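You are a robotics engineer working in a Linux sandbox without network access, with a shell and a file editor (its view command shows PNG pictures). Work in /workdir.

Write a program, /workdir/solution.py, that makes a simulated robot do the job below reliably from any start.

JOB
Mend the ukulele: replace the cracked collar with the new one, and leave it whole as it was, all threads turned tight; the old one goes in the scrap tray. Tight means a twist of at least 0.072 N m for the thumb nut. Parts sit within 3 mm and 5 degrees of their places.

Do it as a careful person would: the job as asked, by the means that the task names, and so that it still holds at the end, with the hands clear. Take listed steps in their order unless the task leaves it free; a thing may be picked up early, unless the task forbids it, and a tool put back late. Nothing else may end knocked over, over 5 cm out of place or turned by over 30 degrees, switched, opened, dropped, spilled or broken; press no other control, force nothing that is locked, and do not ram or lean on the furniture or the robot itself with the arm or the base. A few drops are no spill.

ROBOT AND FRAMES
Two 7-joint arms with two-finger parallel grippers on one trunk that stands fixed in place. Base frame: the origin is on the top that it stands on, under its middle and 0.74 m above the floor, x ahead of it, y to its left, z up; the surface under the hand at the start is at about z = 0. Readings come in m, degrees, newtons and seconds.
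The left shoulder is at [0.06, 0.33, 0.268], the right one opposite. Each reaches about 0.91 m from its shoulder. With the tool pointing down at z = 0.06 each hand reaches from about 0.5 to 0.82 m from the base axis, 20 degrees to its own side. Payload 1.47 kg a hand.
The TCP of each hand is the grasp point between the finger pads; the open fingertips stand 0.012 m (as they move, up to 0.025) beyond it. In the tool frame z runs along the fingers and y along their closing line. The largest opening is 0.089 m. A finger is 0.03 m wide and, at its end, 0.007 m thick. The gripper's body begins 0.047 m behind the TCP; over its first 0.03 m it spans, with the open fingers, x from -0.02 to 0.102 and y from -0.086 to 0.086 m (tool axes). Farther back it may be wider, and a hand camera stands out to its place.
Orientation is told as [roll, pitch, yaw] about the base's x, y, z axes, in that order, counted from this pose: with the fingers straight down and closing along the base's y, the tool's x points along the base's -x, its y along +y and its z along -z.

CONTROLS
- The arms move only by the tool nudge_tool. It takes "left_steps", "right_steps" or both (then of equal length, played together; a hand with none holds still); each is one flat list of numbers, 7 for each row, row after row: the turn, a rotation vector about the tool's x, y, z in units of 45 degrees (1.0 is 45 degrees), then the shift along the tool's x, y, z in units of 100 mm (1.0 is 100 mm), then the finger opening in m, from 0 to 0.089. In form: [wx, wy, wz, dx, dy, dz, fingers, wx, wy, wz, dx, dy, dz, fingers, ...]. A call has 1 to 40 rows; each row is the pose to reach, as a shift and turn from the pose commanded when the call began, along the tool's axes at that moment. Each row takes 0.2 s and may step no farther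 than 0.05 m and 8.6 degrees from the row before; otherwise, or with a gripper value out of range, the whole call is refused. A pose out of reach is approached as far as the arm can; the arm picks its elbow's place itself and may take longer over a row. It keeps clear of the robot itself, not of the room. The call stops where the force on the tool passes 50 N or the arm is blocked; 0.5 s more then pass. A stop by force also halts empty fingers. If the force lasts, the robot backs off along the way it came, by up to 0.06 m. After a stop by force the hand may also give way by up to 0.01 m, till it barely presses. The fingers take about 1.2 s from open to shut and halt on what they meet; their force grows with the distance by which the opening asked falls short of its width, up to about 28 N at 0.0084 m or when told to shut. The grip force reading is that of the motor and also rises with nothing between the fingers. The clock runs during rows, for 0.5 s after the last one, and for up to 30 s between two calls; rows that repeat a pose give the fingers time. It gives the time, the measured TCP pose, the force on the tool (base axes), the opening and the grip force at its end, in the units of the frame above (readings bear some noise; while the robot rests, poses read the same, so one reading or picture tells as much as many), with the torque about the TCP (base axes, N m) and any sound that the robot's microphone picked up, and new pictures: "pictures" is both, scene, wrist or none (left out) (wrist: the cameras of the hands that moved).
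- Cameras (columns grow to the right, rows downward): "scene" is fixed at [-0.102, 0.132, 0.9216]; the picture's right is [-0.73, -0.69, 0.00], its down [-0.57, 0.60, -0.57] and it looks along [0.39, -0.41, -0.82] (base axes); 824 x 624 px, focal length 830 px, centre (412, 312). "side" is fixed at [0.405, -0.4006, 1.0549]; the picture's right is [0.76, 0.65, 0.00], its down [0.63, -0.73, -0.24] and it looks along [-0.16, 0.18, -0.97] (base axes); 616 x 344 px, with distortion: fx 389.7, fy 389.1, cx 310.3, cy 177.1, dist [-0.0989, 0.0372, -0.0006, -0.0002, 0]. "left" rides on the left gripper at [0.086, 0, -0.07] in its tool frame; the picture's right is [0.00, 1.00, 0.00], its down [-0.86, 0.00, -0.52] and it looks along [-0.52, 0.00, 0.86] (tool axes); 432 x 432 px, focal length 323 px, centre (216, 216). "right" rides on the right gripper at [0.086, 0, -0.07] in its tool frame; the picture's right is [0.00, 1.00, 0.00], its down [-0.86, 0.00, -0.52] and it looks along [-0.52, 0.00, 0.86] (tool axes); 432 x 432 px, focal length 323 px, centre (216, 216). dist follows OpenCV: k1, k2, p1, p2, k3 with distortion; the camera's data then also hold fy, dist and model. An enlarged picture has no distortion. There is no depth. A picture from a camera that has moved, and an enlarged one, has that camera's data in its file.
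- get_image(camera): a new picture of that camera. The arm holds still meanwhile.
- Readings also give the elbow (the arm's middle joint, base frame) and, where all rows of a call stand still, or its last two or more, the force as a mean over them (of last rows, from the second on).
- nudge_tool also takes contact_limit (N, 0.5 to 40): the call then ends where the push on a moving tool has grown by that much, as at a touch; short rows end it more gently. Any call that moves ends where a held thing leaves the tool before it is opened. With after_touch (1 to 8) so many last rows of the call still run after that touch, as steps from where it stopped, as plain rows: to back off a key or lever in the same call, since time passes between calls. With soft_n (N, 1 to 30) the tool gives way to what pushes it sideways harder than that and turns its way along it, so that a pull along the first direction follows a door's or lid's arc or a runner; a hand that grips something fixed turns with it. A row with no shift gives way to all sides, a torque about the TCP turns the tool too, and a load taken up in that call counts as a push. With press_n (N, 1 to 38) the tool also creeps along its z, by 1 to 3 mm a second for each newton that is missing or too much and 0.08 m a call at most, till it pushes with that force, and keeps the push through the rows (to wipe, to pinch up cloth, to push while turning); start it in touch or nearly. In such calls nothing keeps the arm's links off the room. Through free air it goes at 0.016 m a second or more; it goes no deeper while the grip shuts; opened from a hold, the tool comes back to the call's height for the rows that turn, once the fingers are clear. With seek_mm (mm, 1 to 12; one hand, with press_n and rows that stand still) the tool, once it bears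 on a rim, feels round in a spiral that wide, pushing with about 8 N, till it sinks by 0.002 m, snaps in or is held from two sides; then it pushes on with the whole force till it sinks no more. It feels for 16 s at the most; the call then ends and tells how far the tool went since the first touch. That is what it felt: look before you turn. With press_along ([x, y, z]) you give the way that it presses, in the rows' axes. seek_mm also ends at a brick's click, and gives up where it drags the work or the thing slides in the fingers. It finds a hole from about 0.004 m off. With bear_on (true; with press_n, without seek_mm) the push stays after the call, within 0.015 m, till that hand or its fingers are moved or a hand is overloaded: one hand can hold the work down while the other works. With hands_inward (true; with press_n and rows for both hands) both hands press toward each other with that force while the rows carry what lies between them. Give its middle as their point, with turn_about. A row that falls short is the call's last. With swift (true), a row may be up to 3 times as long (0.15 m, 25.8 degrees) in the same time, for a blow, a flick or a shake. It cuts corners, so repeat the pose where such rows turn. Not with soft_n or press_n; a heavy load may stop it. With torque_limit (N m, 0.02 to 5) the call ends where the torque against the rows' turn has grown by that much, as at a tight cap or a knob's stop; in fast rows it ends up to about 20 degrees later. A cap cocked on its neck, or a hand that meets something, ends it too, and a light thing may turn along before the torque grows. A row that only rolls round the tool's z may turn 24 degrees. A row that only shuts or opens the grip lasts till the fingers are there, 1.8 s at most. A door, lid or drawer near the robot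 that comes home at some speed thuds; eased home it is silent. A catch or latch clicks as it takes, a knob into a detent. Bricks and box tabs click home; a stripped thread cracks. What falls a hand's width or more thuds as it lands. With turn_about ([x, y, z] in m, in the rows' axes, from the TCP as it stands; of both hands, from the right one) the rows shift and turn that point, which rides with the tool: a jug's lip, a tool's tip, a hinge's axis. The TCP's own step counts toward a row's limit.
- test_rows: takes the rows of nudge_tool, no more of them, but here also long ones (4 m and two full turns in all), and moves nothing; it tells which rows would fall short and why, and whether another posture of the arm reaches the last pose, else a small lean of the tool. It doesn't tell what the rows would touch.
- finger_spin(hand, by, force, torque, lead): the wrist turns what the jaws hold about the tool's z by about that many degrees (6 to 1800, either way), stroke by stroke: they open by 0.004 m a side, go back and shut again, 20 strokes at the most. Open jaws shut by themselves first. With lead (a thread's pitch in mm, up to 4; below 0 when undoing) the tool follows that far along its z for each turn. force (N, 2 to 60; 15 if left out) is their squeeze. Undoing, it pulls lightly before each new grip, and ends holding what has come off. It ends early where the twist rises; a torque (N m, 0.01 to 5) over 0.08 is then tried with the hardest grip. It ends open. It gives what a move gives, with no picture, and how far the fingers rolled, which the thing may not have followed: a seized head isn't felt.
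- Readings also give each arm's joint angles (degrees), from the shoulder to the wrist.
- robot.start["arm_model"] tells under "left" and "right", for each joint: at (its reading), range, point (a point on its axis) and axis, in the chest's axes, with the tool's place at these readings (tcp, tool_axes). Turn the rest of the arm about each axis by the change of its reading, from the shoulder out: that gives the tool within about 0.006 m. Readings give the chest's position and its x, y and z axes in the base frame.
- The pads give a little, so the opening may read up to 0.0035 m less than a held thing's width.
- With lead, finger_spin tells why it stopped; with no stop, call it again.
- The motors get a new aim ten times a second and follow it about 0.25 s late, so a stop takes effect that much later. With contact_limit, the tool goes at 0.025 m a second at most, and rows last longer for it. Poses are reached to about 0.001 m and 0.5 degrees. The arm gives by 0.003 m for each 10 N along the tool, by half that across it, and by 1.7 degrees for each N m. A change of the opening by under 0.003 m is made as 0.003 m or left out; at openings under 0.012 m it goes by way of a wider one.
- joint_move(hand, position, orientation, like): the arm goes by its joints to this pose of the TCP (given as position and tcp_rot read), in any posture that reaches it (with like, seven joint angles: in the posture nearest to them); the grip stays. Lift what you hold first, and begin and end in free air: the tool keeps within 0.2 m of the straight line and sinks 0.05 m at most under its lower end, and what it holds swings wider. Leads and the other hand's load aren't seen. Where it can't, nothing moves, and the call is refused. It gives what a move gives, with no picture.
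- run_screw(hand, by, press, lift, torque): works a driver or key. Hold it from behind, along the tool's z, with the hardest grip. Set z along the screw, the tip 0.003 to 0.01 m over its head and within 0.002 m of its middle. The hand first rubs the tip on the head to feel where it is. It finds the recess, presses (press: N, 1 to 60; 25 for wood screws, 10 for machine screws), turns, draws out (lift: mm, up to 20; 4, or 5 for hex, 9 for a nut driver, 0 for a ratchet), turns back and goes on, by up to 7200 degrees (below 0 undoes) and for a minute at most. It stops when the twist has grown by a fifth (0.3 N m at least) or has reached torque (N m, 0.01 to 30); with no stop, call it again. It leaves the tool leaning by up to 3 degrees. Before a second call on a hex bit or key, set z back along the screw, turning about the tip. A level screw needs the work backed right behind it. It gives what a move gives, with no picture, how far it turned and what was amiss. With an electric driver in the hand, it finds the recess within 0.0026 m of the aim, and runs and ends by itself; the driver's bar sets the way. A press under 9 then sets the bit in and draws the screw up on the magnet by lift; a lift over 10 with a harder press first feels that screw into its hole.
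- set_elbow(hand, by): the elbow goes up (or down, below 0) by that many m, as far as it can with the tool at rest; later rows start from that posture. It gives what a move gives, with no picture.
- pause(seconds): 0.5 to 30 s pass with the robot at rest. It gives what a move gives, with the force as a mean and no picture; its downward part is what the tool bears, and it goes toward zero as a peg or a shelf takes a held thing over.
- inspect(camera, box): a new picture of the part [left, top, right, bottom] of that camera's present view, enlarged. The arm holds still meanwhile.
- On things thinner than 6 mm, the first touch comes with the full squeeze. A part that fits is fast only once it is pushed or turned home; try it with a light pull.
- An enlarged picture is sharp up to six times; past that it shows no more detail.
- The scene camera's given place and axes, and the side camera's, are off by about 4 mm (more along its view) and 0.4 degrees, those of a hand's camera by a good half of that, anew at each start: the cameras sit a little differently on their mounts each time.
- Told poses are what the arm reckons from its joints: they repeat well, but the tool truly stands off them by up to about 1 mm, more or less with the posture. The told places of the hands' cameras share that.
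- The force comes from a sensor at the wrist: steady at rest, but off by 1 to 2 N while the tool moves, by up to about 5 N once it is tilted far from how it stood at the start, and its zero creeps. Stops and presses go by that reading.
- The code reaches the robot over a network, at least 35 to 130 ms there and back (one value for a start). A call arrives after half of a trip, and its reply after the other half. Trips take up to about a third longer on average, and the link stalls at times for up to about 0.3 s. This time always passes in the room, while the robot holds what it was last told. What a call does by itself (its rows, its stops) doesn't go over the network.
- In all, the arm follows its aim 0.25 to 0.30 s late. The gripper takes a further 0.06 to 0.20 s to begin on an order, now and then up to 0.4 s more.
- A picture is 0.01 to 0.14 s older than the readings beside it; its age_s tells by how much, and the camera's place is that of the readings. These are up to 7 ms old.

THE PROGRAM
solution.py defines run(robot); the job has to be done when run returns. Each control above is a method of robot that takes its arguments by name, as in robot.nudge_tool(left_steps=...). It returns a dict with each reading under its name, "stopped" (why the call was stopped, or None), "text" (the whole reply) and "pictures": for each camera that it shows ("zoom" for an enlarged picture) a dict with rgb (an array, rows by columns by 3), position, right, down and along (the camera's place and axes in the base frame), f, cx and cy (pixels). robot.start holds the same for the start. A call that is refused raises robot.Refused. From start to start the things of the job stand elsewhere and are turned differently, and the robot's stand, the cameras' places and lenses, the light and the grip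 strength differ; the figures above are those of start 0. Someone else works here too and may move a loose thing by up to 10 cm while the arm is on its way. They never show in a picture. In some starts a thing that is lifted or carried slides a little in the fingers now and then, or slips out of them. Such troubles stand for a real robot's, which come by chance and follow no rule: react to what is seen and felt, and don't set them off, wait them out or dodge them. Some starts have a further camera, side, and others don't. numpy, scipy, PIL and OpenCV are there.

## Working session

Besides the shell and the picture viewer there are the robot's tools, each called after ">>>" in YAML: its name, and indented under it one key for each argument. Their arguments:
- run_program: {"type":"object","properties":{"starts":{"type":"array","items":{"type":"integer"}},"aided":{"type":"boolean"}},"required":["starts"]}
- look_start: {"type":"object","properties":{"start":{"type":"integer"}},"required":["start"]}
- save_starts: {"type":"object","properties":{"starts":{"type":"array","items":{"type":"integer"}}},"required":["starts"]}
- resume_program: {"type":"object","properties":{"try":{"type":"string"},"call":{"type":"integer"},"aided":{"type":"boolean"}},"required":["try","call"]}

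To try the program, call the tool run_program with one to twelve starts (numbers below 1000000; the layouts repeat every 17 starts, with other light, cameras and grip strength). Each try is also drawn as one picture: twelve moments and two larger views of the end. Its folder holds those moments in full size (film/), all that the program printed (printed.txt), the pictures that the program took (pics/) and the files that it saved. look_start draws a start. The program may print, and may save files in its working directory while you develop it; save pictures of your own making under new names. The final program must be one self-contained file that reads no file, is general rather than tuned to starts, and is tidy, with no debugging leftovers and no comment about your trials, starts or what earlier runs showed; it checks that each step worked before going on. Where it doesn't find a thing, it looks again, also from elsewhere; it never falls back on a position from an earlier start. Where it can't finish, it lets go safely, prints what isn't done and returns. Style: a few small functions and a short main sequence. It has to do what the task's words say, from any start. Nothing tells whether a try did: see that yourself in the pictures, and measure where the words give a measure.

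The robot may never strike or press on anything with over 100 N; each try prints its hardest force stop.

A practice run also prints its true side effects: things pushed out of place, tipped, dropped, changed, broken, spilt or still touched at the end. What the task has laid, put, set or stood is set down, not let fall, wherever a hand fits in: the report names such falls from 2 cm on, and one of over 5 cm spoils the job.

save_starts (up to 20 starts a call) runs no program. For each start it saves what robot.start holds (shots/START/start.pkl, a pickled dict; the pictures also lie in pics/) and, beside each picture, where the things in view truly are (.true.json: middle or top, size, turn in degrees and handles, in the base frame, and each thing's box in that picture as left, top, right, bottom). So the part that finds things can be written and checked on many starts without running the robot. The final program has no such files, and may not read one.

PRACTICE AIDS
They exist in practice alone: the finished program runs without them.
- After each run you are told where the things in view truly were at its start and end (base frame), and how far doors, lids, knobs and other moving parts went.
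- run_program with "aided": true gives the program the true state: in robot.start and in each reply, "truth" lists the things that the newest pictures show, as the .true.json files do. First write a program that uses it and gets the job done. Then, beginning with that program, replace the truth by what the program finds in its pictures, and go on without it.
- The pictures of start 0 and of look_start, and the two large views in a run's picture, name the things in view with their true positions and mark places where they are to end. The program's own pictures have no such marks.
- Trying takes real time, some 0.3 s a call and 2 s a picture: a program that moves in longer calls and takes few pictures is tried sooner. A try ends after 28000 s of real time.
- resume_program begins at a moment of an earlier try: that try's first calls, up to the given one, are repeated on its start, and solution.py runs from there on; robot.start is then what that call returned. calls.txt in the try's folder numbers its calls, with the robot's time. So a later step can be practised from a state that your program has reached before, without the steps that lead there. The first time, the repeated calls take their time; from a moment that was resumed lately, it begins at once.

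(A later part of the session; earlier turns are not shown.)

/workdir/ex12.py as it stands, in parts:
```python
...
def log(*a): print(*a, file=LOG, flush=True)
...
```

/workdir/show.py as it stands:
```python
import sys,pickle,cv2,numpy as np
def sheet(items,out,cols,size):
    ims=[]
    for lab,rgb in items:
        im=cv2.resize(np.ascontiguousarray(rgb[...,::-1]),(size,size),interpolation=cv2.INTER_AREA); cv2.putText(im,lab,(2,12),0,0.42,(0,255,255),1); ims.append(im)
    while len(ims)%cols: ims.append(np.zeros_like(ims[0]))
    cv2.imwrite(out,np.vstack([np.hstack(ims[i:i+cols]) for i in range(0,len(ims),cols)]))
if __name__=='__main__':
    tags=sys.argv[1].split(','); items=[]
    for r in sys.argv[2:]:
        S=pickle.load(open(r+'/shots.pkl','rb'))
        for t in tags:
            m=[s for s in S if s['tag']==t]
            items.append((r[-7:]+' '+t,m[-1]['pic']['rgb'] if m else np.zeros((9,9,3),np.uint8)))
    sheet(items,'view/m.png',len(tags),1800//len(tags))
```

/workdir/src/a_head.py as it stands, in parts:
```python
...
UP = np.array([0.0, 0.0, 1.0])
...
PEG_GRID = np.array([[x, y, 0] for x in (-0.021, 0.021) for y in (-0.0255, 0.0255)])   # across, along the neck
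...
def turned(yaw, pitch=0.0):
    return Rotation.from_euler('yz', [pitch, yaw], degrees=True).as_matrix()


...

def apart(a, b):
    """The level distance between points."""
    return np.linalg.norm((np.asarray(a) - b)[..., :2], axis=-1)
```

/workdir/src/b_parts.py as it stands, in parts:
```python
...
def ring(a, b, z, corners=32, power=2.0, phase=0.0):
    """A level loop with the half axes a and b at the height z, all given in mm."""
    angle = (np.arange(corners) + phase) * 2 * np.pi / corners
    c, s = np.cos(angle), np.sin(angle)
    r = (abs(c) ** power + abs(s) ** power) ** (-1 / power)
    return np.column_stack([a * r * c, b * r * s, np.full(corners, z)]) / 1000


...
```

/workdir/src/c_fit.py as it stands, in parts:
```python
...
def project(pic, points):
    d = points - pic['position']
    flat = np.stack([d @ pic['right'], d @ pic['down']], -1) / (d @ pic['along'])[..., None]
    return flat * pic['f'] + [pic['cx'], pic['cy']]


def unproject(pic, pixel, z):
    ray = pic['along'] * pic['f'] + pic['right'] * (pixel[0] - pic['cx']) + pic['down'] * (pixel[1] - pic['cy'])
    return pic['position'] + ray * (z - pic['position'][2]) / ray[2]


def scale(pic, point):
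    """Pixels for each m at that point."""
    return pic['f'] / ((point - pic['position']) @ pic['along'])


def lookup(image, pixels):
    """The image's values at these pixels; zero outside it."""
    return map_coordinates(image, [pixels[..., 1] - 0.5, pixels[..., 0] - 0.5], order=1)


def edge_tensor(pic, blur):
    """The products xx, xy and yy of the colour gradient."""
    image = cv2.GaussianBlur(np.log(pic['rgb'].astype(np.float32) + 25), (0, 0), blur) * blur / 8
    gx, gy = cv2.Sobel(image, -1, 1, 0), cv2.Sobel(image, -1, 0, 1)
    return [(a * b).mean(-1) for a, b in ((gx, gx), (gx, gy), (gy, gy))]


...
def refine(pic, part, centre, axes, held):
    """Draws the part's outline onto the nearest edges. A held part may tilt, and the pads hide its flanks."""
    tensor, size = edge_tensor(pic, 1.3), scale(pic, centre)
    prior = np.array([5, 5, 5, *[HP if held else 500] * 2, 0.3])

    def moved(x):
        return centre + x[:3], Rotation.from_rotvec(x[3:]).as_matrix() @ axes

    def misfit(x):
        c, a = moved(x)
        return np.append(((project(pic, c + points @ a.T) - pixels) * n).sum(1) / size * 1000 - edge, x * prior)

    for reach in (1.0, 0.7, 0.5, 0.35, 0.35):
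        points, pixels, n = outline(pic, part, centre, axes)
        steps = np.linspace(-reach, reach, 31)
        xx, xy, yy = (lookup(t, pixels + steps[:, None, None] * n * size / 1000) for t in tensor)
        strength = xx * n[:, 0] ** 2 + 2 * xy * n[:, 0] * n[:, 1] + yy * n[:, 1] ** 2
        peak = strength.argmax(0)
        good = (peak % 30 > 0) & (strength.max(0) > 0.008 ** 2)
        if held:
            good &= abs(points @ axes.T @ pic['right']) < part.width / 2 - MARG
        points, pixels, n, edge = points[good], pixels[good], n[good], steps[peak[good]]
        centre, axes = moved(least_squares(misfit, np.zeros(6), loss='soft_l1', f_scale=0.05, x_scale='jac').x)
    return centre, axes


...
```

```bash
cd /workdir && sed -i 's/HP if held/0.3 if held/; s/- MARG/- 0.0005/' src/c_fit.py && cat > t_col.py <<'E'
import pickle,time,sys
for f in 'a_head b_parts c_fit'.split(): exec(open(f'src/{f}.py').read())
from show import sheet
items=[]
for r in (0,1,2,3,5,6,8,12):
    S=pickle.load(open(f'runs/016_start{r}/shots.pkl','rb'))
    for s in S:
        if s['tag'] not in('survey','resurvey','lostsurvey'): continue
        pic=s['pic']; rgb=pic['rgb'].astype(np.float32); med=np.median(rgb.reshape(-1,3),0)
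        n=np.clip(rgb/med*110,0,255).astype(np.uint8); hsv=cv2.cvtColor(n,cv2.COLOR_RGB2HSV).astype(int)
        out=[]; seen=set()
        for t in s['truth']:
            if 'centre' not in t or t['name']=='leaflet': continue
            c=np.array(t['centre']); key=(t['name'],c[2]>0.03)
            if key in seen or (c[2]>0.03 and t['name']!='thumb nut'): continue
            seen.add(key)
            u,v=project(pic,c).astype(int); k=3 if 'tray' not in t['name'] else 18
            if not(k<u<432-k and k<v<432-k): continue
            out.append(t['name'][:9]+str(np.median(hsv[v-k:v+k+1,u-k:u+k+1].reshape(-1,3),0).astype(int)))
        print(r,s['tag'][:6],med.astype(int),*out)
        if s['tag']!='survey' or r in (2,8): items.append((f"{r} {s['tag']}",n))
sheet(items,'view/m.png',3,640)
print(S[0]['truth'][0])
E
python3 t_col.py
```

```text
0 survey [126 112  95] collar[107  38 160] thumb nut[ 21 160  83] blue tray[109 172 106]
0 lostsu [128 115  97] collar[108  36 161] peg butto[105  23  42] thumb nut[ 21 146  93] thumb nut[ 21 147  85] cracked c[ 24 139 115] blue tray[109 171 106]
1 survey [117 103  89] collar[107  37 189] thumb nut[ 21 125 108] scrap tra[  1 171 101]
2 survey [157 140 110] collar[109  45 130] thumb nut[ 22 139 139] scrap tra[178 150 105]
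2 lostsu [151 135 106] collar[109  47 116] peg butto[30 18 29] thumb nut[ 21 147  91] thumb nut[ 20 153 104] cracked c[ 24 148 110] scrap tra[178 150  93]
3 survey [115 102  86] collar[108  42 184] thumb nut[ 21 162  76] blue tray[110 161 129]
3 resurv [119 106  89] thumb nut[ 21 137 107] thumb nut[ 19 166  68] cracked c[ 24 163 114] blue tray[110 163 138]
5 survey [137 122  97] collar[111  44 175] thumb nut[ 21 143  89] blue tray[110 158 124]
6 survey [115  98  76] collar[108  48 169] thumb nut[ 22 162 123] scrap tra[  1 169 117]
8 survey [124 115 102] collar[109  40 172] thumb nut[ 21 163 101] scrap tra[  0 163  99]
12 survey [105  91  78] collar[109  44  93] thumb nut[ 22 147 143] scrap tra[  0 157 106]
12 resurv [103  90  77] thumb nut[ 21 166  89] thumb nut[ 21 158 108] cracked c[ 24 155 110] scrap tra[  1 159  95]
{'name': 'collar', 'centre': [0.059, -0.14, 0.009], 'size': [0.018, 0.018, 0.01], 'yaw': -67.0, 'tilt': 0, 'foot_top_z': [0.004, 0.014]}
```

View /workdir/view/m.png

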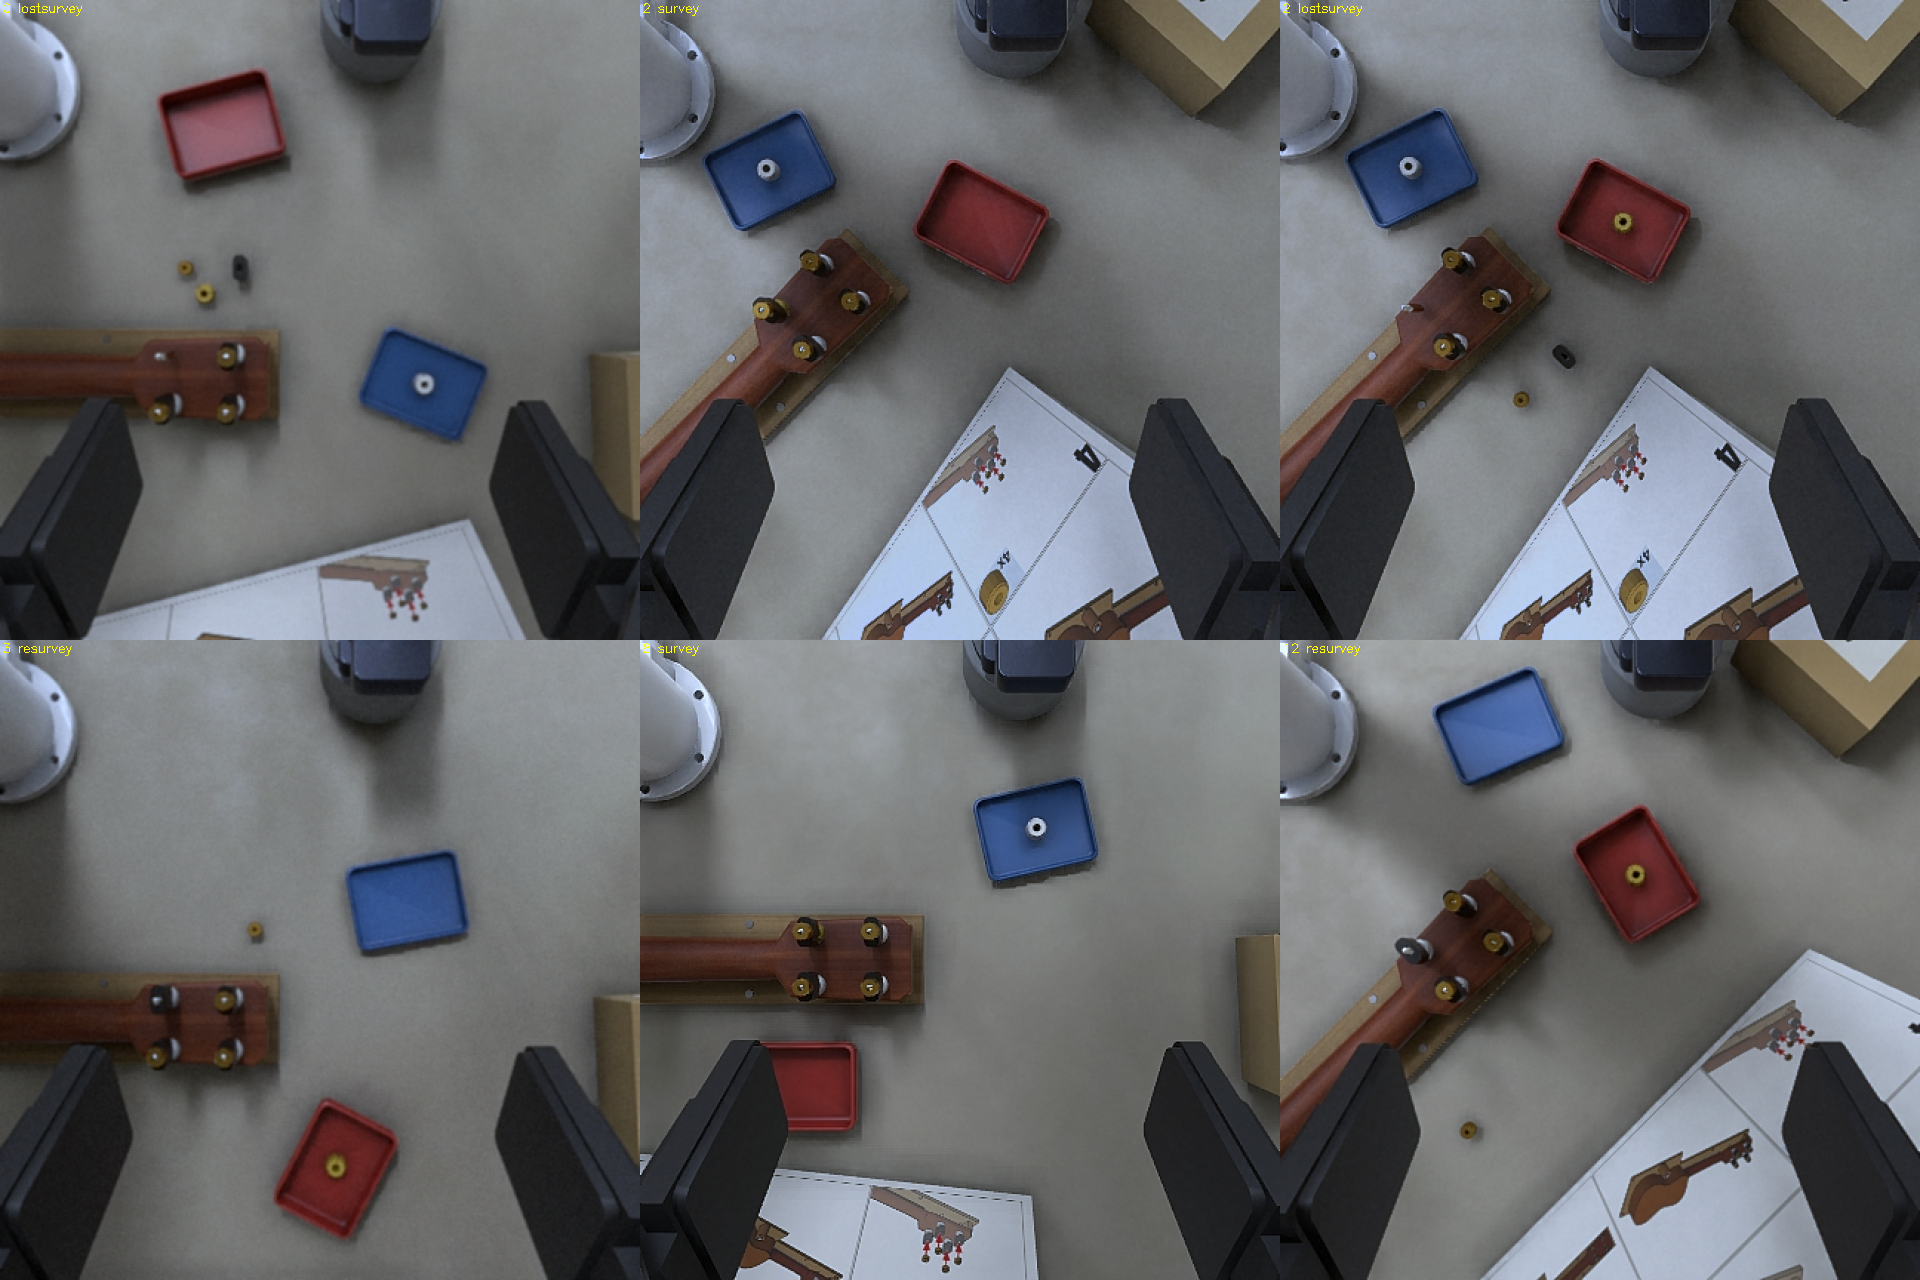

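```bash
cd /workdir && grep -hE "undo|tighten|insert|laid" runs/016_start{3,8}/log.txt | cut -c1-190; ls runs/016_start3; grep -n "finger_spin" -A3 runs/016_start3/calls.txt | cut -c1-260 | head -20
```

```text
undo -1020.0 None [ 0.2951 -0.1711  0.099 ] [-0.6, -0.1, -59.8] 0.0216
undo -900.0 None [ 0.2945 -0.1705  0.1013] [-0.4, -0.2, -59.9] 0.0216
undo -360.0 it has come off its thread and is still held [ 0.2949 -0.1704  0.1073] [-0.4, -0.3, -59.8] 0.0132
laid [ 0.2201 -0.1704  0.0284] stopped in row 10 (left hand): the force
laid [ 0.2205 -0.12    0.0274] stopped in row 12 (left hand): the force
laid [ 0.4431 -0.034   0.0314] stopped in row 11 (left hand): the force
insert collar 2.2 [-0.2, 0.9, 0.8]
insert peg button 4.2 [-0.4, 0.8, 1.1]
insert thumb nut 1.6 [-0.2, -0.2, 0.5]
tighten 970.0 None [ 0.294  -0.1711  0.097 ] [0.3, 0.3, -70.2] 0.02
tighten 900.0 None [ 0.2937 -0.1709  0.0944] [0.5, 0.1, -70.2] 0.02
tighten 313.0 the twist at the wrist rose to the torque asked for [ 0.2936 -0.1709  0.0945] [0.1, -0.4, 10.8] 0.02
undo -1020.0 None [ 0.245  -0.1708  0.0995] [-0.6, -0.1, -59.4] 0.0216
undo -900.0 None [ 0.2446 -0.1705  0.101 ] [-0.5, -0.1, -59.3] 0.0216
undo -360.0 it has come off its thread and is still held [ 0.2452 -0.1707  0.1071] [-0.3, -0.2, -59.0] 0.0135
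laid [ 0.1695 -0.1599  0.0287] stopped in row 10 (left hand): the force
laid [ 0.1702 -0.1103  0.0276] stopped in row 11 (left hand): the force
laid [ 0.3777 -0.1934  0.0319] stopped in row 12 (left hand): the force
insert collar 2.6 [-0.5, -0.5, 0.3]
insert peg button 2.1 [-0.4, -0.6, 0.4]
insert thumb nut 1.4 [-0.1, -0.5, 0.5]
tighten 980.0 None [ 0.2448 -0.1705  0.0972] [0.5, -0.5, -80.5] 0.0216
tighten 1080.0 None [ 0.2447 -0.17    0.0941] [0.4, -1.3, -81.5] 0.0213
tighten 99.0 the twist at the wrist rose to the torque asked for [ 0.245  -0.1702  0.0946] [-0.7, 0.2, 46.5] 0.0208
calls.txt
film
film.png
log.txt
pics
printed.txt
shots.pkl
solution.py
27:27 97.5 s finger_spin
28:28 171.3 s finger_spin
29:29 201.6 s finger_spin
30-30 201.7 s inspect
31-31 202.7 s nudge_tool
32-32 205.9 s nudge_tool
--
132:132 374.4 s finger_spin
133:133 434.6 s finger_spin
134:134 471.1 s finger_spin
135-135 471.9 s nudge_tool
136-136 472.9 s nudge_tool
137-137 473.0 s inspect
```

```bash
cd /workdir && cat > src/d_find.py <<'E'

# ---------------------------------------------------------------- finding things by colour

def tint(pic, colour):
    """How strongly each pixel shows that colour, judged against the table's own."""
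    r, g, b = np.moveaxis((pic['rgb'].astype(np.float32) + 4) / pic['table'], -1, 0)
    total = r + g + b
    return {'yellow': (g - b) / total, 'red': (r - g - 2 * np.maximum(g - b, 0)) / total,
            'white': np.log(np.minimum(r, b)), 'black': -np.log(np.maximum(r, b))}[colour]


def blobs(pic, colour, z):
    """How much each pixel looks like the middle of a small part of that colour at the height z."""
    size = scale(pic, UP * z + pic['position'] * [1, 1, 0])
    disc = cv2.getStructuringElement(cv2.MORPH_ELLIPSE, (int(0.028 * size) | 1,) * 2)
    small = cv2.morphologyEx(cv2.GaussianBlur(tint(pic, colour), (0, 0), 1), cv2.MORPH_TOPHAT, disc)
    return cv2.GaussianBlur(small, (0, 0), 0.004 * size) - cv2.GaussianBlur(small, (0, 0), 0.012 * size)


def peaks(image, count):
    """The pixels of the highest peaks."""
    v, u = np.nonzero(image == cv2.dilate(image, np.ones((11, 11))))
    return np.column_stack([u, v])[np.argsort(-image[v, u])[:count]] + 0.5


def guess_nuts(pic):
    """The four places in the pegs' pattern that look most like brass nuts."""
    brass = blobs(pic, 'yellow', NUT_LEVEL)
    grids = np.array([unproject(pic, pixel, NUT_LEVEL) + (PEG_GRID - corner) @ turned(yaw).T
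                      for pixel in peaks(brass, 12) for corner in PEG_GRID[:2] for yaw in range(0, 360, 3)])
    return grids[np.sqrt(lookup(brass, project(pic, grids)).clip(0)).sum(1).argmax()]


def scrap_tray(pic):
    """The middle of the red tray's floor, if all of the tray is in view."""
    red = (cv2.GaussianBlur(tint(pic, 'red'), (0, 0), 1) > 0.24).astype(np.uint8)
    for contour in cv2.findContours(red, cv2.RETR_EXTERNAL, cv2.CHAIN_APPROX_SIMPLE)[0]:
        middle, sides, _ = cv2.minAreaRect(contour)
        middle = unproject(pic, np.add(middle, 0.5), 0.015)
        if np.allclose(np.sort(sides) / scale(pic, middle), (0.075, 0.1), atol=0.01):
            return at_height(middle, TRAY_FLOOR)


def bare(pic, around=None):
    """The pixels of the bare table, and of the bare surface round that point."""
    xx, _, yy = edge_tensor(pic, 1.0)
    smooth = cv2.erode((xx + yy < 0.028 ** 2).astype(np.uint8), np.ones((3, 3)))
    areas = cv2.connectedComponents(smooth, connectivity=4)[1]
    keep = [np.bincount(areas[areas > 0]).argmax()]
    if around is not None:
        u, v = project(pic, around + ring(20, 20, 0)).astype(int).clip(0, len(areas) - 1).T
        keep.append(np.bincount(areas[v, u], areas[v, u] > 0).argmax())
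    return (np.isin(areas, keep) & (areas > 0)).astype(np.uint8)


def free_spot(pic, pegs):
    """A roomy place on the table, near the pegs but with them out of the gripper's way."""
    room = cv2.distanceTransform(np.pad(bare(pic), 1), cv2.DIST_L2, 5)
    spots = np.array([[x, y, 0] for x in np.arange(0.14, 0.42, 0.01) for y in np.arange(-0.3, 0.2, 0.01)])
    room = lookup(room, project(pic, spots) + 1) / scale(pic, spots[0])
    way = apart(spots[:, None], pegs).min(1)
    merit = np.minimum(room, 0.06) - 0.1 * abs(way - 0.1)
    return spots[merit.argmax()] if room[merit.argmax()] > 0.03 else None

E
python3 - <<'E'
s=open('/workdir/src/a_head.py').read()
s=s.replace("TWIST = ","NUT_LEVEL = 0.0735           # about the height of the nuts' middles\nTRAY_FLOOR = 0.004\nTWIST = ")
s=s.replace("def apart(","def at_height(point, z):\n    return np.array([point[0], point[1], z])\n\n\ndef apart(")
open('/workdir/src/a_head.py','w').write(s)
E
cat > t_find.py <<'E'
import pickle,time,sys
for f in 'a_head b_parts c_fit d_find'.split(): exec(open(f'src/{f}.py').read())
from show import sheet
items=[]
for r in (0,1,2,3,5,6,8,12):
    S=pickle.load(open(f'runs/016_start{r}/shots.pkl','rb'))
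    for s in S:
        if s['tag'] not in('survey','resurvey','lostsurvey'): continue
        pic=s['pic']; pic['table']=np.median(pic['rgb'].reshape(-1,3),0).astype(np.float32)+4
        im=pic['rgb'].copy(); im[bare(pic)>0]//=2
        def mark(p,c,k=4): cv2.circle(im,tuple(int(v) for v in p),k,c,1)
        g=guess_nuts(pic) if s['tag']=='survey' else g
        for p in project(pic,g): mark(p,(0,255,0),8)
        t=scrap_tray(pic)
        if t is not None: mark(project(pic,t),(0,255,255))
        f=free_spot(pic,g); mark(project(pic,f),(255,0,255),10)
        out=[]
        for t in s['truth']:
            col={'collar':'white','cracked collar':'yellow','thumb nut':'yellow','peg button':'black'}.get(t['name'])
            if col and t['centre'][2]<0.03:
                d=np.linalg.norm(peaks(blobs(pic,col,0),40)-project(pic,np.array(t['centre'])),axis=1); out.append((t['name'],int(d.argmin()),round(float(d.min()),1)))
        print(r,s['tag'],f.round(2),out)
        items.append((f"{r} {s['tag']}",im))
sheet(items,'view/m.png',4,432)
E
python3 t_find.py
```

```text
0 survey [ 0.21 -0.07  0.  ] [('collar', 0, 3.6)]
0 lostsurvey [ 0.22 -0.04  0.  ] [('collar', 0, 3.2), ('peg button', 1, 1.9), ('thumb nut', 2, 1.3), ('cracked collar', 0, 1.9)]
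1 survey [ 0.15 -0.14  0.  ] [('collar', 1, 2.9)]
2 survey [ 0.4  -0.15  0.  ] [('collar', 0, 2.2)]
2 lostsurvey [ 0.41 -0.16  0.  ] [('collar', 0, 4.3), ('peg button', 0, 3.4), ('thumb nut', 0, 3.4), ('cracked collar', 3, 3.1)]
3 survey [ 0.2  -0.13  0.  ] [('collar', 1, 1.1)]
3 resurvey [ 0.2  -0.18  0.  ] [('thumb nut', 1, 2.5), ('cracked collar', 0, 4.8)]
5 survey [ 0.2 -0.2  0. ] [('collar', 1, 1.6)]
6 survey [ 0.19 -0.01  0.  ] [('collar', 2, 2.6)]
8 survey [ 0.15 -0.2   0.  ] [('collar', 4, 5.1)]
12 survey [ 0.33 -0.06  0.  ] [('collar', 6, 3.7)]
12 resurvey [ 0.15 -0.23  0.  ] [('thumb nut', 1, 1.2), ('cracked collar', 2, 2.3)]
```

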